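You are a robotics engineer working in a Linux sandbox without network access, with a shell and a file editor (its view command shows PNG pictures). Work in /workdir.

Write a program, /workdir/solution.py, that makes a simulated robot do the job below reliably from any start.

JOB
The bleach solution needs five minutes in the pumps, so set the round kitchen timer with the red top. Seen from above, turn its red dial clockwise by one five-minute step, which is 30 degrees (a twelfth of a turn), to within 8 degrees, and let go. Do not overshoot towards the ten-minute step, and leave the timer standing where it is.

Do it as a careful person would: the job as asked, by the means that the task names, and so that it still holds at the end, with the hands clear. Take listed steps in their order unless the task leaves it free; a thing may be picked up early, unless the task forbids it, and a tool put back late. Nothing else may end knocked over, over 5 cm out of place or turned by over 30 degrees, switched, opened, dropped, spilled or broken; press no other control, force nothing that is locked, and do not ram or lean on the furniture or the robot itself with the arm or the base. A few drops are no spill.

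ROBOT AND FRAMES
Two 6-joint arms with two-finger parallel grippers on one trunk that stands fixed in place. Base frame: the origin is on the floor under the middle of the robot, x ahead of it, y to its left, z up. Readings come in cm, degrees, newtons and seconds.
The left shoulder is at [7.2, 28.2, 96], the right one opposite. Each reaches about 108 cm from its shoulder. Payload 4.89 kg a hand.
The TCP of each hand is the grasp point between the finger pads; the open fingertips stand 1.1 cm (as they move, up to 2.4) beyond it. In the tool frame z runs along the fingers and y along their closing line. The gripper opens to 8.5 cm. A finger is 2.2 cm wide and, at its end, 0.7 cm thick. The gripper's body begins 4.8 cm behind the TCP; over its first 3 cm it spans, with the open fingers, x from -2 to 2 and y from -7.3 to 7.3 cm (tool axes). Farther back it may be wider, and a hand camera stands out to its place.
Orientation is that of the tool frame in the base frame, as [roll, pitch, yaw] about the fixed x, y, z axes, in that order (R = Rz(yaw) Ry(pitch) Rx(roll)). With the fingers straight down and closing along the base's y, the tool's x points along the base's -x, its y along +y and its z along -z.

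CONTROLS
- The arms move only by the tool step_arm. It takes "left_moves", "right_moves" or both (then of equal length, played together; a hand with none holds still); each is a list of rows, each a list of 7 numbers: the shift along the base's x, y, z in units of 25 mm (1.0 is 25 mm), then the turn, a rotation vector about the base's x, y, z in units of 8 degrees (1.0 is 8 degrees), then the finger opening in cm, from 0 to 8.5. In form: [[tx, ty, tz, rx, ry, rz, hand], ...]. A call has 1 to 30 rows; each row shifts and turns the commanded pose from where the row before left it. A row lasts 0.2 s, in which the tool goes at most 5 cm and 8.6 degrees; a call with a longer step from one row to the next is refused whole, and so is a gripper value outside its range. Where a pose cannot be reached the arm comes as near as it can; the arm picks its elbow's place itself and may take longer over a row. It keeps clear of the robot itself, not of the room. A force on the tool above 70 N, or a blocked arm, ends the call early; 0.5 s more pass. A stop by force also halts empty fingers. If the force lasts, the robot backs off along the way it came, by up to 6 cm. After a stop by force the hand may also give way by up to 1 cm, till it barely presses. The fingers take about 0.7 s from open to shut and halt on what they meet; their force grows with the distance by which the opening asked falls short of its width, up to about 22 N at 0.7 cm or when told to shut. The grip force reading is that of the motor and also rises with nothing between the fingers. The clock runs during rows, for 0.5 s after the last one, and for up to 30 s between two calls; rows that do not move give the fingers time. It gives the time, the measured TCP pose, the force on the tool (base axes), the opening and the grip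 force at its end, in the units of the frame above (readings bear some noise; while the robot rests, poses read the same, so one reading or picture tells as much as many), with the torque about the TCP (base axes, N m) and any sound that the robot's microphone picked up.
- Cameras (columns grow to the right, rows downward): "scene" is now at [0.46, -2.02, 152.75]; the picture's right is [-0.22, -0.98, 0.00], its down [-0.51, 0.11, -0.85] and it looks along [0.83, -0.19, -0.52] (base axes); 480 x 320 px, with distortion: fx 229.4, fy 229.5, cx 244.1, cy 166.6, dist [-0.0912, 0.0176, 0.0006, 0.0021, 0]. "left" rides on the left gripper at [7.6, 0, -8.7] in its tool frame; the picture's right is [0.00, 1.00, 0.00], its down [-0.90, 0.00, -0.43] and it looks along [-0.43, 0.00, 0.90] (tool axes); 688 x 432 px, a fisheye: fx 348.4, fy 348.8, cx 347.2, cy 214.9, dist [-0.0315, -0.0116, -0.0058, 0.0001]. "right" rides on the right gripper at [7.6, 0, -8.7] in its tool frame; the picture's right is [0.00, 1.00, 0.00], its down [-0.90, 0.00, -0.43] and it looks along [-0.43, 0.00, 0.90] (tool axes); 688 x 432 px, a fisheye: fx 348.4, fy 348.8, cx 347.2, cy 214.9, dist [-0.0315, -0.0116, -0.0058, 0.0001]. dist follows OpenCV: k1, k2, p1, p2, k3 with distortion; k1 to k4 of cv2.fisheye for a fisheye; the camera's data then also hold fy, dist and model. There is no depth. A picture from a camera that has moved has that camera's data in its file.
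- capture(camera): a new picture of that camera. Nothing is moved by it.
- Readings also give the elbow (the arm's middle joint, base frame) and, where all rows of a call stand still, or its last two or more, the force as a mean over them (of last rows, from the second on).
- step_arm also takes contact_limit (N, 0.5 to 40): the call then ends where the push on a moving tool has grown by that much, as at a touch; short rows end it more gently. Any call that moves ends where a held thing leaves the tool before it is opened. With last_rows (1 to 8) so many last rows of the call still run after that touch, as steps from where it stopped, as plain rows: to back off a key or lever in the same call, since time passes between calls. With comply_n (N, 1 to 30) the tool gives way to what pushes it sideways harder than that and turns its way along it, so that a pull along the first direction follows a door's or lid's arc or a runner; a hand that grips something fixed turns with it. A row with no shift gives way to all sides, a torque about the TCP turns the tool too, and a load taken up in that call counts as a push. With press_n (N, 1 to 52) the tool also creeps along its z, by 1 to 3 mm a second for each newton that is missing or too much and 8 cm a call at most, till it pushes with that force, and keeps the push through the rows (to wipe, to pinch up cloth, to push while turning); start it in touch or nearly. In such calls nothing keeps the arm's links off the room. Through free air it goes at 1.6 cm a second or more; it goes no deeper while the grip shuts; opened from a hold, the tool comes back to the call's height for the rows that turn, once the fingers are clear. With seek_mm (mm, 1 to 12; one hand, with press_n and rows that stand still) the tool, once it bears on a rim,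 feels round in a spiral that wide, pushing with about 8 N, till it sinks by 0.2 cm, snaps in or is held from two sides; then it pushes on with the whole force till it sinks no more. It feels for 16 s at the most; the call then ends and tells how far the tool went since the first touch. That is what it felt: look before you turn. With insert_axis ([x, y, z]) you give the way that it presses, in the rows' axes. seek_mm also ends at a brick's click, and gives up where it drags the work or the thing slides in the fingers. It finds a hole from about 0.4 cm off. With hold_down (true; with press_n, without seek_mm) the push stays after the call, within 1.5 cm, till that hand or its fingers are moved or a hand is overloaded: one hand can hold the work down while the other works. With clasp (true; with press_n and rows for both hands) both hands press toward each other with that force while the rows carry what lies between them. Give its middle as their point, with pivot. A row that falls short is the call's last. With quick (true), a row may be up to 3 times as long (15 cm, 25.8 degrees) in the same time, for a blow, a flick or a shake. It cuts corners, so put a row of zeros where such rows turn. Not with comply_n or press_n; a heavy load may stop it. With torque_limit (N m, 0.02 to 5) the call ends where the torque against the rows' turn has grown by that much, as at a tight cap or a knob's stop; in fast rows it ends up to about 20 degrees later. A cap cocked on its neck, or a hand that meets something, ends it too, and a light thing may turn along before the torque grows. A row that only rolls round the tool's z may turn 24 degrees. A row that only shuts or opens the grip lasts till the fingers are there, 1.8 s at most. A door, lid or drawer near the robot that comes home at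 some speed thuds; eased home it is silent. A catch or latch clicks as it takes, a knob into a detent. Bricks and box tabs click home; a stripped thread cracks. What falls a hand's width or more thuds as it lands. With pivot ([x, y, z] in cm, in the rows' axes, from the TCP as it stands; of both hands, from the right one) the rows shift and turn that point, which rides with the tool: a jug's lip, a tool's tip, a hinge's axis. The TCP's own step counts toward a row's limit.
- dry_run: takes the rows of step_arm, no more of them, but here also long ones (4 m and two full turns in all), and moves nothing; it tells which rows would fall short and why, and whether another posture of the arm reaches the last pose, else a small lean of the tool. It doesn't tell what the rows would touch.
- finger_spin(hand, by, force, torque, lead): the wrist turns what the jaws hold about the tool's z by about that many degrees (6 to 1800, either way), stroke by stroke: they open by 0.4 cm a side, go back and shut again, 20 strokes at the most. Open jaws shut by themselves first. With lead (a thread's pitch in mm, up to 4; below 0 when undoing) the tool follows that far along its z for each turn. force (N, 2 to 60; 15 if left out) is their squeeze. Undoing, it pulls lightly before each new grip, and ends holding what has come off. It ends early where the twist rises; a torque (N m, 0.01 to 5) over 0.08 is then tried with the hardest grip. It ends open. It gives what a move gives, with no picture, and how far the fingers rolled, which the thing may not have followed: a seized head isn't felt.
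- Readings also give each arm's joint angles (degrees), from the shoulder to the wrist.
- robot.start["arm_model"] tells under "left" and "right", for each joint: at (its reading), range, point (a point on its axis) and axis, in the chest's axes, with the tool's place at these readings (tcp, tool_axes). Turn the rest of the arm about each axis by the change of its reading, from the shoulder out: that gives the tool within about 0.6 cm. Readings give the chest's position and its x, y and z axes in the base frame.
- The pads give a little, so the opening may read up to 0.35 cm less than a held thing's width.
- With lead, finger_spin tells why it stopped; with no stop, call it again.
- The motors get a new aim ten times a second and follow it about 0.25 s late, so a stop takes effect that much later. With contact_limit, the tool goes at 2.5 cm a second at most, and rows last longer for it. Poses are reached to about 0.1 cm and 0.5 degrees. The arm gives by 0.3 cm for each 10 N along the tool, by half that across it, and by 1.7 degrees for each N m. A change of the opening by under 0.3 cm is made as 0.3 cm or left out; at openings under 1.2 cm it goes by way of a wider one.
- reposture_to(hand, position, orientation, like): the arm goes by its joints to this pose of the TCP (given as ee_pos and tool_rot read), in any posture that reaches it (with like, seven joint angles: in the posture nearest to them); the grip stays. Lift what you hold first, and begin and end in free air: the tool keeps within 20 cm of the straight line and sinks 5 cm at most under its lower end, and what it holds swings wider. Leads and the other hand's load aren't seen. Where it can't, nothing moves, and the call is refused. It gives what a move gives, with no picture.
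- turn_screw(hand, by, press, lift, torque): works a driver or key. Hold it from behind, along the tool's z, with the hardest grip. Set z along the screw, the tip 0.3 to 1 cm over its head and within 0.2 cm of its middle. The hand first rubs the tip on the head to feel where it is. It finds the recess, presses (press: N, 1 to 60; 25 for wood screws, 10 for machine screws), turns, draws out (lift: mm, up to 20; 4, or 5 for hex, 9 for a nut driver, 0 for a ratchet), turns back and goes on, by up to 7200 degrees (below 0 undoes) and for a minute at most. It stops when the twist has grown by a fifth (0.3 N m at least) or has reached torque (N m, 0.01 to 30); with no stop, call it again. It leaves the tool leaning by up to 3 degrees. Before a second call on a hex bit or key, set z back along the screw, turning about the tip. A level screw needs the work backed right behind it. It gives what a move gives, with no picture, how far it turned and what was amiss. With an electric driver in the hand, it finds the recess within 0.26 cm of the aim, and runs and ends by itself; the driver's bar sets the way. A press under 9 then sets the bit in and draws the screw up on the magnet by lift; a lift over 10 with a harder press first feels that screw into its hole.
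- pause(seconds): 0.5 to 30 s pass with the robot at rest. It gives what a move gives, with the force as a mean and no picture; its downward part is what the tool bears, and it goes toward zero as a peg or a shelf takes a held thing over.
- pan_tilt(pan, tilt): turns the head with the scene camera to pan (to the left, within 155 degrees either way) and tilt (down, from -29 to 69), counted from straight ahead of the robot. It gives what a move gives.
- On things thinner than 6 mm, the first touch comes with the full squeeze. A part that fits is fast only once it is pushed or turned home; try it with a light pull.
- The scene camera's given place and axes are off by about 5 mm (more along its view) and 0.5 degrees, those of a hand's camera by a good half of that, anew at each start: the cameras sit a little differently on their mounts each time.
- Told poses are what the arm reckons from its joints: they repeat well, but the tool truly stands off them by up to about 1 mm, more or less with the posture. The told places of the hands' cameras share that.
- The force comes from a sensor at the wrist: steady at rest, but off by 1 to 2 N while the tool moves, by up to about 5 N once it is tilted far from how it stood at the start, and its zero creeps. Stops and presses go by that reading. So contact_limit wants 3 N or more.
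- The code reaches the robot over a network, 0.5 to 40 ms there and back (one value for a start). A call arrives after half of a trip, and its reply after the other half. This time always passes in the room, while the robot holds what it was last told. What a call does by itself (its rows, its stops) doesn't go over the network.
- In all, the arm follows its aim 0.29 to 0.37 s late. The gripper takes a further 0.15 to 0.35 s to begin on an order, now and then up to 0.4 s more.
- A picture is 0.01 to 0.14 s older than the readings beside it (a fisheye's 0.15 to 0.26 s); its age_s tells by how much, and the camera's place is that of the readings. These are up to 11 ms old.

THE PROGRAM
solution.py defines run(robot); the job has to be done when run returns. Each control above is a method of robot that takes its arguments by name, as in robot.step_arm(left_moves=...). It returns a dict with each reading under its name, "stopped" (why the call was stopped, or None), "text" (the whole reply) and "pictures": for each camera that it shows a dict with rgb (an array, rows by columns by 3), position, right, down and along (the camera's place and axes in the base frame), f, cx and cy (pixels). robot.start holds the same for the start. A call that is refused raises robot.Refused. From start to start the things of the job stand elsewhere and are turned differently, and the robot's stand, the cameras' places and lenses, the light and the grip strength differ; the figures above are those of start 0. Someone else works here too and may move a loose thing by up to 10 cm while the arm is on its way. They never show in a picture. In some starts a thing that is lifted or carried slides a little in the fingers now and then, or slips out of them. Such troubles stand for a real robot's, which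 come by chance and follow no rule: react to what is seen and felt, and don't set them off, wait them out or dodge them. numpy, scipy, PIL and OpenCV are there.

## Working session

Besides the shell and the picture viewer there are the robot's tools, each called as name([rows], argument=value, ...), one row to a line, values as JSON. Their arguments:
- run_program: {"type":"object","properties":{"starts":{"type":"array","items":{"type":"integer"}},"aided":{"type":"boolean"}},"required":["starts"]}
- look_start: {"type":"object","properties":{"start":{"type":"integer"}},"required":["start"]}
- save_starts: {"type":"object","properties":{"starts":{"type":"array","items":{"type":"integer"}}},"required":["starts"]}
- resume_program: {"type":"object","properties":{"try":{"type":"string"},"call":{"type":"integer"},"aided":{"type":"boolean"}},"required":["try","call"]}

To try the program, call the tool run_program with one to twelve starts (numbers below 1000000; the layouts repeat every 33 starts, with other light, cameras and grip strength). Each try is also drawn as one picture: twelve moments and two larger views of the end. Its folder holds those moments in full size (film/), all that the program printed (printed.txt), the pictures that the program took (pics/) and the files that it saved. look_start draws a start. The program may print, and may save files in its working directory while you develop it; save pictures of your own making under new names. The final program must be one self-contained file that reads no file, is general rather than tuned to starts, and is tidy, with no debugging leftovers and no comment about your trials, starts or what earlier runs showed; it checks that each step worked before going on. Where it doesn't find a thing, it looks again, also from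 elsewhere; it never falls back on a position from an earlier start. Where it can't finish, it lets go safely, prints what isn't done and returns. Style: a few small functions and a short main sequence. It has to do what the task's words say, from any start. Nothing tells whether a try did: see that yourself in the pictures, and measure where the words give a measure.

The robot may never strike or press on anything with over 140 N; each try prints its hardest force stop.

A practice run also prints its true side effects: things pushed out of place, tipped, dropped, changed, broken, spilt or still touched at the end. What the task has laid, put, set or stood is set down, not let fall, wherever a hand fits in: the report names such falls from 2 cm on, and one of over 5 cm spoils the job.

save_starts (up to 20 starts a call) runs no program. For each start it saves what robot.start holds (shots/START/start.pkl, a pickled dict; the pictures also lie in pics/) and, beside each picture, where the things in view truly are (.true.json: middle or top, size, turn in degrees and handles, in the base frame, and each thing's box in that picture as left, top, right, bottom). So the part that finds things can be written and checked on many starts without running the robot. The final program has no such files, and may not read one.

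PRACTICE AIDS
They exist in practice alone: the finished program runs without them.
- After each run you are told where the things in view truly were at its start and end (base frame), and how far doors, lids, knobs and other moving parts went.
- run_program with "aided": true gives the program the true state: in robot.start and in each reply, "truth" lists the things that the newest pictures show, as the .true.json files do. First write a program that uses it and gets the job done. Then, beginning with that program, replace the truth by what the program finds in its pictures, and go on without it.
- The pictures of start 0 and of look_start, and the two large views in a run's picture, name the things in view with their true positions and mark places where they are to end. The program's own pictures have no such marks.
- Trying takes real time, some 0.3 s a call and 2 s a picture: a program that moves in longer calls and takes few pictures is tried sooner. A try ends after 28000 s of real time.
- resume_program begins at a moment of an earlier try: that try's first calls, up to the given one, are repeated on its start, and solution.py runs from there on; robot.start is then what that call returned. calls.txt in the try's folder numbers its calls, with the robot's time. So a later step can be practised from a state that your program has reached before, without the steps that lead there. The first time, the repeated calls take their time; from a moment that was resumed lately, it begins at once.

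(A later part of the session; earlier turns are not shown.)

```bash
cd /workdir && cmp solution.py main.py && wc -l solution.py && cat solution.py && ls runs
```

```text
367 solution.py
"""Set the kitchen timer to five minutes: turn its red dial 30 degrees clockwise.

The dial is found by the outline of its red cap and its height is felt with a fingertip, so
that the pads take the dial alone and not the equally wide body below it. The hand presses
the timer onto the worktop while it turns, and the printed scale shows whether the dial followed.
Lengths are in cm, angles in degrees, forces in N. `top` is the middle of the dial's top face.
"""
import cv2
import numpy as np
from scipy.optimize import least_squares
from scipy.spatial.transform import Rotation

UP = np.array([0.0, 0.0, 1.0])

# The timer; heights count from the dial's top.
DIAL_RADIUS = 3.1
CAP_PROFILE = ((DIAL_RADIUS, -1.25), (2.8, -0.42), (1.9, 0.0))  # (radius, height) of the red cap
SCALE_HEIGHTS = (-2.55, -1.45)
TURN = 31.0  # five minutes, and the few seconds that run off while the hand leaves
RUN_RATE = 0.1  # degrees a second by which a wound dial runs back
PRESSING = {"press_n": 12, "insert_axis": [0, 0, -1]}  # keeps the body from turning along

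# The hand; points are in the tool frame.
OPEN, SHUT = 8.5, 0.0
PAD_END = np.array([0.85, 0.0, 1.88])  # low end of the pads when they hold the dial
SHUT_TIP = np.array([1.1, 0.0, 2.4])  # lowest corner of the shut fingers
LEAN_BY_REACH = ((92, 100, 107), (20, 33, 50))  # the hand leans more to reach farther

# Places of PAD_END as (back towards the shoulder, up) from the dial's top.
HOVER, NEAR, FEEL, GRIP = (8, 14), (0, 2.3), (0, -1.4), (0, -2.05)


class Trouble(Exception):
    """A step did not work out."""


# ---- Seeing ----

def unit(v):
    return v / np.linalg.norm(v, axis=-1, keepdims=True)


def ring(radius, height, angles):
    a = np.radians(angles)
    return np.stack(np.broadcast_arrays(radius * np.cos(a), radius * np.sin(a), height), -1)


def heading(v):
    return np.degrees(np.arctan2(v[1], v[0]))


def lens(pic):
    """The OpenCV module, matrix, distortion and axes of a picture's camera."""
    matrix = np.array([[pic["f"], 0, pic["cx"]], [0, pic["fy"], pic["cy"]], [0, 0, 1]])
    axes = np.array([pic["right"], pic["down"], pic["along"]])
    return cv2.fisheye if pic["model"] == "fisheye" else cv2, matrix, np.array(pic["dist"]), axes


def to_rays(pic, pixels):
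    model, matrix, dist, axes = lens(pic)
    flat = model.undistortPoints(pixels.reshape(-1, 1, 2), matrix, dist).reshape(-1, 2)
    return unit(np.c_[flat, np.ones(len(flat))] @ axes)


def to_pixels(pic, points):
    model, matrix, dist, axes = lens(pic)
    local = ((points - pic["position"]) @ axes.T).reshape(-1, 1, 3)
    pixels = model.projectPoints(local, np.zeros(3), np.zeros(3), matrix, dist)[0]
    return pixels.reshape(*points.shape[:-1], 2).astype(np.float32)


def red_outlines(pic):
    """Convex outlines of the red patches, their shaded and glossy parts included."""
    r, g, b = cv2.GaussianBlur(pic["rgb"].astype(np.float32), (0, 0), 0.7).transpose(2, 0, 1)
    purity = (r - g - 2 * np.maximum(g - b, 0)) / (r + 20)
    within_edge = r - g > 0.45 * cv2.dilate(r - g, np.ones((5, 5)))
    count, labels = cv2.connectedComponents(np.uint8((purity > 0.1) & within_edge), connectivity=4)
    deep_red = np.bincount(labels[purity > 0.35], minlength=count)
    area = np.bincount(labels.ravel())
    for k in range(1, count):
        if area[k] >= 30 and deep_red[k] >= 0.25 * area[k]:
            hull = cv2.convexHull(cv2.findNonZero(np.uint8(labels == k)))
            yield hull + np.array([[0.5, 0], [-0.5, 0], [0, 0.5], [0, -0.5]])


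def fit_cap(pic, outline):
    """Place the cap so that it has this outline; gives the misfit (per width) and its top."""
    cap = np.concatenate([ring(r, z, np.arange(0, 360, 5)) for r, z in CAP_PROFILE])
    rays = to_rays(pic, outline)
    middle = unit(rays.mean(0))
    side = unit(np.cross(middle, pic["down"]))
    spokes = ring(1, 0, np.arange(0, 360, 10)) @ np.array([side, np.cross(middle, side), middle])
    extent = (rays @ spokes.T).max(0)
    width = (extent + np.roll(extent, len(extent) // 2)).max()

    def miss(top):
        return ((unit(cap + top - pic["position"]) @ spokes.T).max(0) - extent) / width

    guess = pic["position"] + middle * 2 * DIAL_RADIUS / width
    fit = least_squares(miss, guess, loss="soft_l1", f_scale=0.5 / (width * pic["f"]))
    return np.abs(fit.fun).mean(), fit.x


def find_dial(pic):
    """The top of the best dial-shaped red thing at working height and distance, or None."""
    fits = [fit_cap(pic, outline) for outline in red_outlines(pic)]
    fits = [(misfit, top) for misfit, top in fits
            if misfit < 0.035 and 82 < top[2] < 102 and np.hypot(*top[:2]) < 120]
    return min(fits, key=lambda fit: fit[0])[1] if fits else None


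def scale_shift(before, after, top):
    """The angle by which the dial's scale moved anticlockwise in a hand camera's view."""
    step, span, window = 0.25, 35, 45
    angles = heading(before["position"] - top) + np.arange(-window, window, step)
    angles, heights = np.meshgrid(angles, np.linspace(*SCALE_HEIGHTS, 16))
    pixels = to_pixels(before, top + ring(DIAL_RADIUS, heights, angles))

    def unrolled(pic):
        grey = cv2.remap(pic["rgb"].astype(np.float32).mean(2) + 1, pixels, None, cv2.INTER_CUBIC)
        return cv2.blur(grey, (3, 1)) / cv2.blur(grey, (49, 1)) - 1

    pad = round(span / step)
    wide = np.pad(unrolled(after), ((0, 0), (pad, pad)))
    match = cv2.matchTemplate(wide, unrolled(before), cv2.TM_CCOEFF_NORMED)[0]
    k = match[1:-1].argmax() + 1
    low, best, high = match[k - 1:k + 2]
    if not best > 0.5:
        raise Trouble("the dial's scale cannot be followed")
    return (k - pad + 0.5 * (low - high) / (low - 2 * best + high)) * step


def capture(robot, camera):
    return robot.capture(camera=camera)["pictures"][camera]


# ---- Moving ----

def row(opening, shift=(0, 0, 0), turn=(0, 0, 0)):
    return [*(float(s) / 2.5 for s in shift), *(float(t) / 8 for t in turn), opening]


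def way(start, goal):
    """The shift and the rotation vector that lead from one pose to another."""
    return goal[0] - start[0], (goal[1] * start[1].inv()).as_rotvec(degrees=True)


class Arm:
    """One arm with its latest readings."""

    def __init__(self, robot, name):
        self.robot, self.name, self.readings = robot, name, robot.start
        first_joint = robot.start["arm_model"][name]["point"][0]
        self.shoulder = np.add(robot.start["chest position"], first_joint)
        self.lowered = False

    def read(self, what):
        return np.array(self.readings[f"{self.name}_{what}"])

    def pose(self):
        return self.read("ee_pos"), Rotation.from_euler("xyz", self.read("tool_rot"), degrees=True)

    def distance(self, top):
        return np.linalg.norm((top - self.shoulder)[:2])

    def pose_at(self, top, place, turned=0.0):
        """The tool's pose at a place by the dial; halfway through the turn the arm is in line."""
        yaw = heading(top - self.shoulder) + TURN / 2 - turned
        lean = np.interp(self.distance(top), *LEAN_BY_REACH)
        rotation = Rotation.from_euler("yz", [180 - lean, yaw], degrees=True)
        return top - ring(place[0], -place[1], yaw) - rotation.apply(PAD_END), rotation

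    def play(self, rows, **options):
        """Play rows; tells whether they ran to their end."""
        for k in range(0, len(rows), 30):
            self.readings = self.robot.step_arm(**{f"{self.name}_moves": rows[k:k + 30]}, **options)
            if self.readings["stopped"]:
                return False
        return True

    def glide(self, goal, opening=OPEN, step=3.0, **options):
        """Move straight to a pose and come to rest there."""
        shift, turn = way(self.pose(), goal)
        count = int(max(np.linalg.norm(shift) / step, np.linalg.norm(turn) / 6)) + 1
        rows = [row(opening, shift / count, turn / count)] * count
        return self.play(rows + [row(opening)] * 2, **options)

    def go(self, goal, opening=OPEN, **options):
        """Glide to a pose and make sure that the tool is there."""
        for _ in range(3):
            if not self.glide(goal, opening, **options):
                raise Trouble(f"the {self.name} hand met something on its way")
            shift, turn = way(self.pose(), goal)
            if np.linalg.norm(shift) < 0.2 and np.linalg.norm(turn) < 1.5:
                return
        raise Trouble(f"the {self.name} hand does not get to the timer")

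    def can_reach(self, goal):
        rows = [row(OPEN, *way(self.pose(), goal))]
        return "fall short" not in self.robot.dry_run(**{f"{self.name}_moves": rows})["text"]

    def fingers(self, opening):
        self.play([row(opening)] * 6)
        return self.read("grip_width")

    def let_go(self):
        """Open the fingers and, if they are down at the timer, lift them off it."""
        self.fingers(OPEN)
        if self.lowered:
            position, rotation = self.pose()
            self.glide((position + 8 * UP, rotation), step=1.0)
            self.lowered = False

    def stand_aside(self):
        """Hold the hand high in front of its shoulder, out of the head's view of the worktop."""
        self.glide((self.shoulder + [42, 0, 22], Rotation.from_euler("y", 165, degrees=True)))


# ---- The steps of the job ----

def views(robot, arms):
    """Pictures from ever more viewpoints."""
    for camera in ("scene", "left", "right"):
        yield capture(robot, camera)
    for arm in arms:
        arm.stand_aside()
        yield capture(robot, arm.name)
    for pan in (0, 35, -35, 70, -70):
        robot.pan_tilt(pan=pan, tilt=36)
        robot.pause(seconds=0.5)
        yield capture(robot, "scene")


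def search(robot, arms):
    for pic in views(robot, arms):
        top = find_dial(pic)
        if top is not None:
            return top
    raise Trouble("the timer is not to be seen")


def hover(robot, arms):
    """Bring the nearer hand over the timer, until its camera finds the dial where expected."""
    top, arm = search(robot, arms), None
    for _ in range(5):
        nearer = min(arms, key=lambda a: a.distance(top) - (3 if a is arm else 0))
        if arm not in (None, nearer):
            arm.stand_aside()
        arm = nearer
        arm.glide(arm.pose_at(top, HOVER))
        seen = find_dial(capture(robot, arm.name))
        if seen is not None and np.linalg.norm(seen - top) < 1.5:
            return arm, seen
        top = search(robot, arms) if seen is None else seen
    raise Trouble("the timer's place cannot be pinned down")


def confirm(arm, top, within=1.0):
    """Look again; gives the dial's top if it is still where it was seen."""
    seen = find_dial(capture(arm.robot, arm.name))
    if seen is None or np.linalg.norm(seen - top) > within:
        raise Trouble("the timer is no longer where it was seen")
    return seen


def feel_height(arm, top):
    """Touch the dial's top lightly with the shut fingers and give its height."""
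    arm.fingers(SHUT)
    touched = not arm.glide(arm.pose_at(top, FEEL), SHUT, step=0.15, contact_limit=4)
    position, rotation = arm.pose()
    height = (position + rotation.apply(SHUT_TIP))[2]
    arm.go(arm.pose_at(top, NEAR), SHUT)
    arm.fingers(OPEN)
    if not touched or abs(height - top[2]) > 1.7:
        raise Trouble("the dial's top was not felt where it was seen")
    return height


def grip_dial(arm, top, higher):
    """Take the dial between the pads; gives its top as the hand's camera sees it."""
    arm.lowered = True
    arm.go(arm.pose_at(top, NEAR), step=1.5)
    top = confirm(arm, top)
    height = feel_height(arm, top)
    top = confirm(arm, top)
    aim = np.append(top[:2], height + higher)
    arm.go(arm.pose_at(aim, GRIP), step=0.5, contact_limit=5)
    if not arm.can_reach(arm.pose_at(aim, GRIP, TURN)):
        raise Trouble(f"the {arm.name} arm has no room for the turn")
    top = confirm(arm, top)
    if abs(arm.fingers(SHUT) - 2 * DIAL_RADIUS) > 0.3:
        raise Trouble("the pads did not close on the dial's rim")
    return top


def take_hold(robot, arms, higher):
    """Find and grip the dial, starting afresh whenever a check fails."""
    for tries_left in reversed(range(4)):
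        try:
            arm, top = hover(robot, arms)
            return arm, grip_dial(arm, top, higher)
        except Trouble as trouble:
            if not tries_left:
                raise
            print(f"Looking again: {trouble}.")
            for arm in arms:
                arm.let_go()
                arm.stand_aside()


def twist(arm, angle):
    """Turn the hand clockwise about the dial's axis, pressing down; gives the angle made."""
    start = arm.pose()
    count = int(abs(angle) / 4) + 1
    rows = [row(SHUT, turn=-UP * angle / count)] * count + [row(SHUT)] * 2
    arm.play(rows, pivot=start[1].apply(PAD_END).tolist(), **PRESSING)
    return -way(start, arm.pose())[1][2]


def wind(arm, top):
    """Turn the held dial by TURN, making up for any slip in the fingers; gives the angle made."""
    arm.play([row(SHUT)] * 5, **PRESSING)
    before = capture(arm.robot, arm.name)
    by_hand = turned = 0.0
    for _ in range(3):
        by_hand += twist(arm, TURN - turned)
        turned = by_hand - scale_shift(before, capture(arm.robot, arm.name), top)
        if abs(TURN - turned) < 2.5:
            return turned
    raise Trouble(f"the dial turned by {turned:.0f} degrees")


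def is_running(arm, top, seconds=4):
    """A wound dial creeps back once it is free; one whose body turned along stands still."""
    before = capture(arm.robot, arm.name)
    arm.robot.pause(seconds=seconds)
    return scale_shift(before, capture(arm.robot, arm.name), top) > 0.4 * RUN_RATE * seconds


def set_timer(robot, arms):
    """Wind the dial and let it go; if the timer does not run, undo the turn and grip higher."""
    for higher in (0.0, 0.35):
        arm, top = take_hold(robot, arms, higher)
        turned = wind(arm, top)
        arm.fingers(OPEN)
        if is_running(arm, top):
            return arm, top, turned
        arm.fingers(SHUT)
        twist(arm, -turned)
        arm.let_go()
    raise Trouble("the timer does not run after the turn")


def run(robot):
    arms = [Arm(robot, "left"), Arm(robot, "right")]
    unfinished = "The timer is not known to be set to five minutes"
    try:
        arm, top, turned = set_timer(robot, arms)
        unfinished = "The timer is set, but not known to stand in its place"
        arm.let_go()
        arm.glide(arm.pose_at(top, HOVER, turned))
        confirm(arm, top, within=2.0)
        print(f"Done: the dial was turned by {turned:.0f} degrees and the timer runs.")
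    except (Trouble, robot.Refused) as trouble:
        for arm in arms:
            arm.let_go()
        print(f"Not done. {unfinished}: {trouble}.")
003_start2
004_start2
005_start2
006_start21
006_start28
006_start8
007_start28
007_start8
008_start0
008_start16
008_start23
008_start32
008_start5
008_start7
009_start34
009_start41
009_start54
009_start63
010_start22
010_start4
010_start7
010_start8
011_start1023
011_start10545
011_start11603
011_start12661
011_start2081
011_start3139
011_start4197
011_start5255
011_start6313
011_start7371
011_start8429
011_start9487
```

run_program(starts=[19801,20859,21917,22975,24033,25091,26149,27207,28265,29323,30381,31439])

```text
start 19801: the program ran to its end; ended at 43 s after 28 calls; force stops 0; side effects: none; picture: runs/012_start19801/film.png
truly, at the start (base frame, cm): dial middle [94.8, -6.6, 90.8], turned to 0.0 degrees (shut 0.0, open 355.0); inner sink cupboard door turn button middle [47.2, 23.0, 77.7], turned to 0.0 degrees (shut 0.0, open 90.0); sink plug middle [85.6, 29.7, 87.8], turned -45.0 degrees; outer sink cupboard door turn button middle [35.0, 35.2, 77.7], turned to 0.0 degrees (shut 0.0, open 90.0)
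truly, at the end (base frame, cm): dial middle [94.7, -6.5, 90.8], turned to 28.9 degrees (shut 0.0, open 355.0); kitchen timer middle [94.7, -6.5, 87.7], turned -115.0 degrees; pump cupboard door turn button middle [83.4, -13.2, 77.7], turned to 0.0 degrees (shut 0.0, open 90.0); sponge middle [93.7, 19.4, 87.6]; tank cupboard door turn button middle [95.7, -25.4, 77.7], turned to 0.0 degrees (shut 0.0, open 90.0); inner sink cupboard door turn button middle [47.2, 23.0, 77.7], turned to 0.0 degrees (shut 0.0, open 90.0); sink plug middle [85.6, 29.7, 87.8], turned -45.0 degrees; chlorine test strip middle [106.5, 28.1, 90.5], turned -25.0 degrees
truly, parts that move: dial turns from 0 (shut) to 355 (open) degrees: 0 at the start, 0 to 30.4 on the way, 28.9 at the end; inner sink cupboard door turn button turns from 0 (shut) to 90 (open) degrees: 0 at the start, 0 to 0 on the way, 0 at the end; outer sink cupboard door turn button turns from 0 (shut) to 90 (open) degrees: 0 at the start, 0 to 0 on the way, 0 at the end; pump cupboard door turn button turns from 0 (shut) to 90 (open) degrees: 0 at the start, 0 to 0 on the way, 0 at the end; tank cupboard door turn button turns from 0 (shut) to 90 (open) degrees: 0 at the start, 0 to 0 on the way, 0 at the end
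Done: the dial was turned by 31 degrees and the timer runs.

start 20859: the program ran to its end; ended at 44 s after 28 calls; force stops 0; side effects: none; picture: runs/012_start20859/film.png
truly, at the start (base frame, cm): dial middle [89.9, -10.9, 90.8], turned to 0.0 degrees (shut 0.0, open 355.0); inner sink cupboard door turn button middle [50.8, 19.5, 77.7], turned to 0.0 degrees (shut 0.0, open 90.0); sink plug middle [89.1, 26.2, 87.8], turned -45.0 degrees; outer sink cupboard door turn button middle [38.5, 31.7, 77.7], turned to 0.0 degrees (shut 0.0, open 90.0); sponge middle [97.2, 15.9, 87.6]; kitchen timer middle [89.9, -10.9, 87.7], turned 9.0 degrees; sample cup middle [100.8, 30.1, 90.4], turned -37.0 degrees
truly, at the end (base frame, cm): dial middle [90.0, -11.0, 90.8], turned to 29.3 degrees (shut 0.0, open 355.0); kitchen timer middle [90.0, -11.0, 87.7], turned 9.0 degrees; pump cupboard door turn button middle [87.0, -16.8, 77.7], turned to 0.0 degrees (shut 0.0, open 90.0); inner sink cupboard door turn button middle [50.8, 19.5, 77.7], turned to 0.0 degrees (shut 0.0, open 90.0); sink plug middle [89.1, 26.2, 87.8], turned -45.0 degrees; sponge middle [97.2, 15.9, 87.6]; tank cupboard door turn button middle [99.2, -29.0, 77.7], turned to 0.0 degrees (shut 0.0, open 90.0); outer sink cupboard door turn button middle [38.5, 31.7, 77.7], turned to 0.0 degrees (shut 0.0, open 90.0); sample cup middle [100.8, 30.1, 90.4], turned -37.0 degrees
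truly, parts that move: dial turns from 0 (shut) to 355 (open) degrees: 0 at the start, 0 to 30.7 on the way, 29.3 at the end; inner sink cupboard door turn button turns from 0 (shut) to 90 (open) degrees: 0 at the start, 0 to 0 on the way, 0 at the end; outer sink cupboard door turn button turns from 0 (shut) to 90 (open) degrees: 0 at the start, 0 to 0 on the way, 0 at the end; pump cupboard door turn button turns from 0 (shut) to 90 (open) degrees: 0 at the start, 0 to 0 on the way, 0 at the end; tank cupboard door turn button turns from 0 (shut) to 90 (open) degrees: 0 at the start, 0 to 0 on the way, 0 at the end
Done: the dial was turned by 31 degrees and the timer runs.

start 21917: the program ran to its end; ended at 43 s after 28 calls; force stops 0; side effects: none; picture: runs/012_start21917/film.png
truly, at the start (base frame, cm): dial middle [98.2, -3.6, 90.8], turned to 0.0 degrees (shut 0.0, open 355.0); inner sink cupboard door turn button middle [50.7, 19.5, 77.7], turned to 0.0 degrees (shut 0.0, open 90.0); outer sink cupboard door turn button middle [38.5, 31.7, 77.7], turned to 0.0 degrees (shut 0.0, open 90.0); sink plug middle [89.1, 26.2, 87.8], turned -45.0 degrees; sponge middle [97.2, 15.9, 87.6]
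truly, at the end (base frame, cm): dial middle [98.2, -3.4, 90.8], turned to 28.4 degrees (shut 0.0, open 355.0); kitchen timer middle [98.2, -3.4, 87.7], turned -151.0 degrees; sponge middle [97.2, 15.9, 87.6]; inner sink cupboard door turn button middle [50.7, 19.5, 77.7], turned to 0.0 degrees (shut 0.0, open 90.0); pump cupboard door turn button middle [87.0, -16.7, 77.7], turned to 0.0 degrees (shut 0.0, open 90.0); sink plug middle [89.1, 26.2, 87.8], turned -45.0 degrees; outer sink cupboard door turn button middle [38.5, 31.7, 77.7], turned to 0.0 degrees (shut 0.0, open 90.0); chlorine test strip middle [110.1, 24.6, 90.5], turned -25.0 degrees; sample cup middle [100.8, 30.1, 90.4], turned -37.0 degrees; chlorine test strip middle [109.8, 27.0, 90.5], turned -145.0 degrees; chlorine test strip middle [112.1, 26.0, 90.5], turned 95.0 degrees; test strip pot middle [110.7, 25.9, 88.5], turned -60.0 degrees; blue filler cap middle [129.4, -2.1, 87.4], turned -45.0 degrees
truly, parts that move: dial turns from 0 (shut) to 355 (open) degrees: 0 at the start, 0 to 29.8 on the way, 28.4 at the end; inner sink cupboard door turn button turns from 0 (shut) to 90 (open) degrees: 0 at the start, 0 to 0 on the way, 0 at the end; outer sink cupboard door turn button turns from 0 (shut) to 90 (open) degrees: 0 at the start, 0 to 0 on the way, 0 at the end; pump cupboard door turn button turns from 0 (shut) to 90 (open) degrees: 0 at the start, 0 to 0 on the way, 0 at the end; tank cupboard door turn button turns from 0 (shut) to 90 (open) degrees: 0 at the start, 0 to 0 on the way, 0 at the end; water pump switch turns from 0 (shut) to 50 (open) degrees: -0 at the start, -0 to -0 on the way, -0 at the end; light switch turns from 0 (shut) to 50 (open) degrees: -0 at the start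, -0 to -0 on the way, -0 at the end; tank test button slides from 0 (shut) to 4 (open) mm: -0 at the start, -0 to -0 on the way, -0 at the end
Done: the dial was turned by 31 degrees and the timer runs.

start 22975: the program ran to its end; ended at 41 s after 28 calls; force stops 0; side effects: none; picture: runs/012_start22975/film.png
truly, at the start (base frame, cm): dial middle [60.9, 29.1, 90.8], turned to 0.0 degrees (shut 0.0, open 355.0); kitchen timer middle [60.9, 29.1, 87.7], turned 127.0 degrees; outer sink cupboard door turn button middle [38.5, 38.7, 77.7], turned to 0.0 degrees (shut 0.0, open 90.0); inner sink cupboard door turn button middle [50.8, 26.5, 77.7], turned to 0.0 degrees (shut 0.0, open 90.0); pump cupboard door turn button middle [87.0, -9.7, 77.7], turned to 0.0 degrees (shut 0.0, open 90.0)
truly, at the end (base frame, cm): dial middle [60.9, 29.2, 90.8], turned to 29.5 degrees (shut 0.0, open 355.0); kitchen timer middle [60.9, 29.2, 87.7], turned 127.0 degrees; inner sink cupboard door turn button middle [50.8, 26.5, 77.7], turned to 0.0 degrees (shut 0.0, open 90.0); outer sink cupboard door turn button middle [38.5, 38.7, 77.7], turned to 0.0 degrees (shut 0.0, open 90.0); sink plug middle [89.1, 33.2, 87.8], turned -45.0 degrees; pump cupboard door turn button middle [87.0, -9.7, 77.7], turned to 0.0 degrees (shut 0.0, open 90.0)
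truly, parts that move: dial turns from 0 (shut) to 355 (open) degrees: 0 at the start, 0 to 31 on the way, 29.5 at the end; outer sink cupboard door turn button turns from 0 (shut) to 90 (open) degrees: 0 at the start, 0 to 0 on the way, 0 at the end; inner sink cupboard door turn button turns from 0 (shut) to 90 (open) degrees: 0 at the start, 0 to 0 on the way, 0 at the end; pump cupboard door turn button turns from 0 (shut) to 90 (open) degrees: 0 at the start, 0 to 0 on the way, 0 at the end
Done: the dial was turned by 31 degrees and the timer runs.

start 24033: the program ran to its end; ended at 43 s after 28 calls; force stops 0; side effects: none; picture: runs/012_start24033/film.png
truly, at the start (base frame, cm): dial middle [66.0, 23.9, 90.8], turned to 0.0 degrees (shut 0.0, open 355.0); kitchen timer middle [66.0, 23.9, 87.7], turned -94.0 degrees; outer sink cupboard door turn button middle [38.5, 38.7, 77.7], turned to 0.0 degrees (shut 0.0, open 90.0); inner sink cupboard door turn button middle [50.8, 26.5, 77.7], turned to 0.0 degrees (shut 0.0, open 90.0); pump cupboard door turn button middle [87.0, -9.7, 77.7], turned to 0.0 degrees (shut 0.0, open 90.0)
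truly, at the end (base frame, cm): dial middle [66.1, 23.9, 90.8], turned to 29.4 degrees (shut 0.0, open 355.0); kitchen timer middle [66.1, 23.9, 87.7], turned -94.0 degrees; inner sink cupboard door turn button middle [50.8, 26.5, 77.7], turned to 0.0 degrees (shut 0.0, open 90.0); sink plug middle [89.1, 33.2, 87.8], turned -45.0 degrees; outer sink cupboard door turn button middle [38.5, 38.7, 77.7], turned to 0.0 degrees (shut 0.0, open 90.0); sponge middle [97.2, 23.0, 87.6]; pump cupboard door turn button middle [87.0, -9.7, 77.7], turned to 0.0 degrees (shut 0.0, open 90.0)
truly, parts that move: dial turns from 0 (shut) to 355 (open) degrees: 0 at the start, 0 to 30.8 on the way, 29.4 at the end; outer sink cupboard door turn button turns from 0 (shut) to 90 (open) degrees: 0 at the start, 0 to 0 on the way, 0 at the end; inner sink cupboard door turn button turns from 0 (shut) to 90 (open) degrees: 0 at the start, 0 to 0 on the way, 0 at the end; pump cupboard door turn button turns from 0 (shut) to 90 (open) degrees: 0 at the start, 0 to 0 on the way, 0 at the end
Done: the dial was turned by 31 degrees and the timer runs.

start 25091: the program ran to its end; ended at 40 s after 26 calls; force stops 0; side effects: none; picture: runs/012_start25091/film.png
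truly, at the start (base frame, cm): dial middle [85.8, 0.1, 90.8], turned to 0.0 degrees (shut 0.0, open 355.0); inner sink cupboard door turn button middle [47.2, 23.0, 77.7], turned to 0.0 degrees (shut 0.0, open 90.0); sink plug middle [85.5, 29.7, 87.8], turned -45.0 degrees; pump cupboard door turn button middle [83.5, -13.2, 77.7], turned to 0.0 degrees (shut 0.0, open 90.0); sponge middle [93.7, 19.5, 87.6]; sample cup middle [97.2, 33.6, 90.4], turned -37.0 degrees; kitchen timer middle [85.8, 0.1, 87.7], turned -27.0 degrees; tank cupboard door turn button middle [95.7, -25.4, 77.7], turned to 0.0 degrees (shut 0.0, open 90.0)
truly, at the end (base frame, cm): dial middle [85.8, 0.0, 90.8], turned to 29.6 degrees (shut 0.0, open 355.0); kitchen timer middle [85.8, 0.0, 87.7], turned -27.0 degrees; sponge middle [93.7, 19.5, 87.6]; sink plug middle [85.5, 29.7, 87.8], turned -45.0 degrees; pump cupboard door turn button middle [83.5, -13.2, 77.7], turned to 0.0 degrees (shut 0.0, open 90.0); sample cup middle [97.2, 33.6, 90.4], turned -37.0 degrees; chlorine test strip middle [106.5, 28.1, 90.5], turned -25.0 degrees; chlorine test strip middle [106.3, 30.6, 90.5], turned -145.0 degrees; chlorine test strip middle [108.6, 29.5, 90.5], turned 95.0 degrees; test strip pot middle [107.1, 29.4, 88.5], turned -60.0 degrees; tank cupboard door turn button middle [95.7, -25.4, 77.7], turned to 0.0 degrees (shut 0.0, open 90.0)
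truly, parts that move: dial turns from 0 (shut) to 355 (open) degrees: 0 at the start, 0 to 31 on the way, 29.6 at the end; inner sink cupboard door turn button turns from 0 (shut) to 90 (open) degrees: 0 at the start, 0 to 0 on the way, 0 at the end; pump cupboard door turn button turns from 0 (shut) to 90 (open) degrees: 0 at the start, 0 to 0 on the way, 0 at the end; tank cupboard door turn button turns from 0 (shut) to 90 (open) degrees: 0 at the start, 0 to 0 on the way, 0 at the end
Done: the dial was turned by 31 degrees and the timer runs.

start 26149: the program ran to its end; ended at 45 s after 28 calls; force stops 0; side effects: none; picture: runs/012_start26149/film.png
truly, at the start (base frame, cm): dial middle [90.5, -7.6, 90.8], turned to 0.0 degrees (shut 0.0, open 355.0); inner sink cupboard door turn button middle [54.3, 15.9, 77.7], turned to 0.0 degrees (shut 0.0, open 90.0); outer sink cupboard door turn button middle [42.1, 28.1, 77.7], turned to 0.0 degrees (shut 0.0, open 90.0)
truly, at the end (base frame, cm): dial middle [90.3, -7.3, 90.8], turned to 29.4 degrees (shut 0.0, open 355.0); kitchen timer middle [90.3, -7.3, 87.7], turned -92.0 degrees; pump cupboard door turn button middle [90.5, -20.3, 77.7], turned to 0.0 degrees (shut 0.0, open 90.0); sponge middle [100.8, 12.4, 87.6]; inner sink cupboard door turn button middle [54.3, 15.9, 77.7], turned to 0.0 degrees (shut 0.0, open 90.0); outer sink cupboard door turn button middle [42.1, 28.1, 77.7], turned to 0.0 degrees (shut 0.0, open 90.0); sink plug middle [92.6, 22.7, 87.8], turned -45.0 degrees; tank cupboard door turn button middle [102.7, -32.5, 77.7], turned to 0.0 degrees (shut 0.0, open 90.0)
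truly, parts that move: dial turns from 0 (shut) to 355 (open) degrees: 0 at the start, 0 to 30.9 on the way, 29.4 at the end; inner sink cupboard door turn button turns from 0 (shut) to 90 (open) degrees: 0 at the start, 0 to 0 on the way, 0 at the end; outer sink cupboard door turn button turns from 0 (shut) to 90 (open) degrees: 0 at the start, 0 to 0 on the way, 0 at the end; pump cupboard door turn button turns from 0 (shut) to 90 (open) degrees: 0 at the start, 0 to 0 on the way, 0 at the end; tank cupboard door turn button turns from 0 (shut) to 90 (open) degrees: 0 at the start, 0 to 0 on the way, 0 at the end
Done: the dial was turned by 31 degrees and the timer runs.

start 27207: the program ran to its end; ended at 40 s after 26 calls; force stops 0; side effects: none; picture: runs/012_start27207/film.png
truly, at the start (base frame, cm): dial middle [69.2, 12.4, 90.8], turned to 0.0 degrees (shut 0.0, open 355.0); kitchen timer middle [69.2, 12.4, 87.7], turned 134.0 degrees; sink plug middle [89.1, 26.2, 87.8], turned -45.0 degrees; inner sink cupboard door turn button middle [50.7, 19.5, 77.7], turned to 0.0 degrees (shut 0.0, open 90.0); outer sink cupboard door turn button middle [38.5, 31.7, 77.7], turned to 0.0 degrees (shut 0.0, open 90.0); pump cupboard door turn button middle [87.0, -16.7, 77.7], turned to 0.0 degrees (shut 0.0, open 90.0)
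truly, at the end (base frame, cm): dial middle [69.2, 12.1, 90.8], turned to 29.9 degrees (shut 0.0, open 355.0); kitchen timer middle [69.2, 12.1, 87.7], turned 133.0 degrees; inner sink cupboard door turn button middle [50.7, 19.5, 77.7], turned to 0.0 degrees (shut 0.0, open 90.0); sink plug middle [89.1, 26.2, 87.8], turned -45.0 degrees; sponge middle [97.2, 15.9, 87.6]; outer sink cupboard door turn button middle [38.5, 31.7, 77.7], turned to 0.0 degrees (shut 0.0, open 90.0); sample cup middle [100.8, 30.1, 90.4], turned -37.0 degrees; pump cupboard door turn button middle [87.0, -16.7, 77.7], turned to 0.0 degrees (shut 0.0, open 90.0)
truly, parts that move: dial turns from 0 (shut) to 355 (open) degrees: 0 at the start, 0 to 31.4 on the way, 29.9 at the end; inner sink cupboard door turn button turns from 0 (shut) to 90 (open) degrees: 0 at the start, 0 to 0 on the way, 0 at the end; outer sink cupboard door turn button turns from 0 (shut) to 90 (open) degrees: 0 at the start, 0 to 0 on the way, 0 at the end; pump cupboard door turn button turns from 0 (shut) to 90 (open) degrees: 0 at the start, 0 to 0 on the way, 0 at the end
Done: the dial was turned by 31 degrees and the timer runs.

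start 28265: the program ran to its end; ended at 42 s after 26 calls; force stops 0; side effects: none; picture: runs/012_start28265/film.png
truly, at the start (base frame, cm): dial middle [65.3, 17.5, 90.8], turned to 0.0 degrees (shut 0.0, open 355.0); kitchen timer middle [65.3, 17.5, 87.7], turned -104.0 degrees; sink plug middle [85.5, 29.7, 87.8], turned -45.0 degrees; inner sink cupboard door turn button middle [47.2, 23.0, 77.7], turned to 0.0 degrees (shut 0.0, open 90.0); outer sink cupboard door turn button middle [35.0, 35.2, 77.7], turned to 0.0 degrees (shut 0.0, open 90.0); pump cupboard door turn button middle [83.5, -13.2, 77.7], turned to 0.0 degrees (shut 0.0, open 90.0); sample cup middle [97.2, 33.6, 90.4], turned -37.0 degrees
truly, at the end (base frame, cm): dial middle [65.2, 17.2, 90.8], turned to 29.8 degrees (shut 0.0, open 355.0); kitchen timer middle [65.2, 17.2, 87.7], turned -104.0 degrees; inner sink cupboard door turn button middle [47.2, 23.0, 77.7], turned to 0.0 degrees (shut 0.0, open 90.0); sink plug middle [85.5, 29.7, 87.8], turned -45.0 degrees; pump cupboard door turn button middle [83.5, -13.2, 77.7], turned to 0.0 degrees (shut 0.0, open 90.0); sponge middle [93.7, 19.5, 87.6]; outer sink cupboard door turn button middle [35.0, 35.2, 77.7], turned to 0.0 degrees (shut 0.0, open 90.0); sample cup middle [97.2, 33.6, 90.4], turned -37.0 degrees
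truly, parts that move: dial turns from 0 (shut) to 355 (open) degrees: 0 at the start, 0 to 31.2 on the way, 29.8 at the end; inner sink cupboard door turn button turns from 0 (shut) to 90 (open) degrees: 0 at the start, 0 to 0 on the way, 0 at the end; outer sink cupboard door turn button turns from 0 (shut) to 90 (open) degrees: 0 at the start, 0 to 0 on the way, 0 at the end; pump cupboard door turn button turns from 0 (shut) to 90 (open) degrees: 0 at the start, 0 to 0 on the way, 0 at the end
Done: the dial was turned by 31 degrees and the timer runs.

start 29323: the program ran to its end; ended at 43 s after 28 calls; force stops 0; side effects: none; picture: runs/012_start29323/film.png
truly, at the start (base frame, cm): dial middle [98.1, -10.1, 90.8], turned to 0.0 degrees (shut 0.0, open 355.0); inner sink cupboard door turn button middle [57.8, 19.5, 77.7], turned to 0.0 degrees (shut 0.0, open 90.0); outer sink cupboard door turn button middle [45.6, 31.7, 77.7], turned to 0.0 degrees (shut 0.0, open 90.0)
truly, at the end (base frame, cm): dial middle [98.1, -10.1, 90.8], turned to 29.8 degrees (shut 0.0, open 355.0); kitchen timer middle [98.1, -10.1, 87.7], turned -27.0 degrees; pump cupboard door turn button middle [94.1, -16.7, 77.7], turned to 0.0 degrees (shut 0.0, open 90.0); inner sink cupboard door turn button middle [57.8, 19.5, 77.7], turned to 0.0 degrees (shut 0.0, open 90.0); sponge middle [104.3, 16.0, 87.6]; outer sink cupboard door turn button middle [45.6, 31.7, 77.7], turned to 0.0 degrees (shut 0.0, open 90.0); tank cupboard door turn button middle [106.3, -28.9, 77.7], turned to 0.0 degrees (shut 0.0, open 90.0); sink plug middle [96.2, 26.2, 87.8], turned -45.0 degrees
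truly, parts that move: dial turns from 0 (shut) to 355 (open) degrees: 0 at the start, 0 to 31.3 on the way, 29.8 at the end; inner sink cupboard door turn button turns from 0 (shut) to 90 (open) degrees: 0 at the start, 0 to 0 on the way, 0 at the end; outer sink cupboard door turn button turns from 0 (shut) to 90 (open) degrees: 0 at the start, 0 to 0 on the way, 0 at the end; pump cupboard door turn button turns from 0 (shut) to 90 (open) degrees: 0 at the start, 0 to 0 on the way, 0 at the end; tank cupboard door turn button turns from 0 (shut) to 90 (open) degrees: 0 at the start, 0 to 0 on the way, 0 at the end
Done: the dial was turned by 31 degrees and the timer runs.

start 30381: the program ran to its end; ended at 42 s after 28 calls; force stops 0; side effects: none; picture: runs/012_start30381/film.png
truly, at the start (base frame, cm): dial middle [58.9, -52.5, 90.8], turned to 0.0 degrees (shut 0.0, open 355.0); kitchen timer middle [58.9, -52.5, 87.7], turned 170.0 degrees; outer sink cupboard door turn button middle [44.6, -4.9, 77.7], turned to 0.0 degrees (shut 0.0, open 90.0); sponge middle [75.0, -57.5, 87.6]; inner sink cupboard door turn button middle [44.6, -22.1, 77.7], turned to 0.0 degrees (shut 0.0, open 90.0); sink plug middle [76.5, -44.5, 87.8], turned -90.0 degrees
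truly, at the end (base frame, cm): dial middle [58.9, -52.4, 90.8], turned to 29.8 degrees (shut 0.0, open 355.0); kitchen timer middle [58.9, -52.4, 87.7], turned 171.0 degrees; sponge middle [75.0, -57.5, 87.6]; sink plug middle [76.5, -44.5, 87.8], turned -90.0 degrees; outer sink cupboard door turn button middle [44.6, -4.9, 77.7], turned to 0.0 degrees (shut 0.0, open 90.0); sample cup middle [87.5, -50.0, 90.4], turned -82.0 degrees; inner sink cupboard door turn button middle [44.6, -22.1, 77.7], turned to 0.0 degrees (shut 0.0, open 90.0); chlorine test strip middle [90.2, -60.5, 90.5], turned -70.0 degrees
truly, parts that move: dial turns from 0 (shut) to 355 (open) degrees: 0 at the start, 0 to 31.1 on the way, 29.8 at the end; outer sink cupboard door turn button turns from 0 (shut) to 90 (open) degrees: 0 at the start, 0 to 0 on the way, 0 at the end; inner sink cupboard door turn button turns from 0 (shut) to 90 (open) degrees: 0 at the start, 0 to 0 on the way, 0 at the end
Done: the dial was turned by 31 degrees and the timer runs.

start 31439: the program ran to its end; ended at 42 s after 26 calls; force stops 0; side effects: none; picture: runs/012_start31439/film.png
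truly, at the start (base frame, cm): dial middle [93.0, 6.0, 90.8], turned to 0.0 degrees (shut 0.0, open 355.0); outer sink cupboard door turn button middle [45.6, 31.7, 77.7], turned to 0.0 degrees (shut 0.0, open 90.0); inner sink cupboard door turn button middle [57.8, 19.5, 77.7], turned to 0.0 degrees (shut 0.0, open 90.0)
truly, at the end (base frame, cm): dial middle [93.0, 6.1, 90.8], turned to 29.3 degrees (shut 0.0, open 355.0); kitchen timer middle [93.0, 6.1, 87.7], turned -147.0 degrees; sponge middle [104.3, 15.9, 87.6]; sink plug middle [96.2, 26.2, 87.8], turned -45.0 degrees; sample cup middle [107.8, 30.1, 90.4], turned -37.0 degrees; chlorine test strip middle [117.1, 24.5, 90.5], turned -25.0 degrees; chlorine test strip middle [116.9, 27.0, 90.5], turned -145.0 degrees; test strip pot middle [117.7, 25.8, 88.5], turned -60.0 degrees; chlorine test strip middle [119.2, 25.9, 90.5], turned 95.0 degrees; pump cupboard door turn button middle [94.1, -16.8, 77.7], turned to 0.0 degrees (shut 0.0, open 90.0); inner sink cupboard door turn button middle [57.8, 19.5, 77.7], turned to 0.0 degrees (shut 0.0, open 90.0)
truly, parts that move: dial turns from 0 (shut) to 355 (open) degrees: 0 at the start, 0 to 30.7 on the way, 29.3 at the end; outer sink cupboard door turn button turns from 0 (shut) to 90 (open) degrees: 0 at the start, 0 to 0 on the way, 0 at the end; inner sink cupboard door turn button turns from 0 (shut) to 90 (open) degrees: 0 at the start, 0 to 0 on the way, 0 at the end; pump cupboard door turn button turns from 0 (shut) to 90 (open) degrees: 0 at the start, 0 to 0 on the way, 0 at the end; tank cupboard door turn button turns from 0 (shut) to 90 (open) degrees: 0 at the start, 0 to 0 on the way, 0 at the end; battery switch turns from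 0 (shut) to 90 (open) degrees: 90 at the start, 90 to 90 on the way, 90 at the end
Done: the dial was turned by 31 degrees and the timer runs.
```

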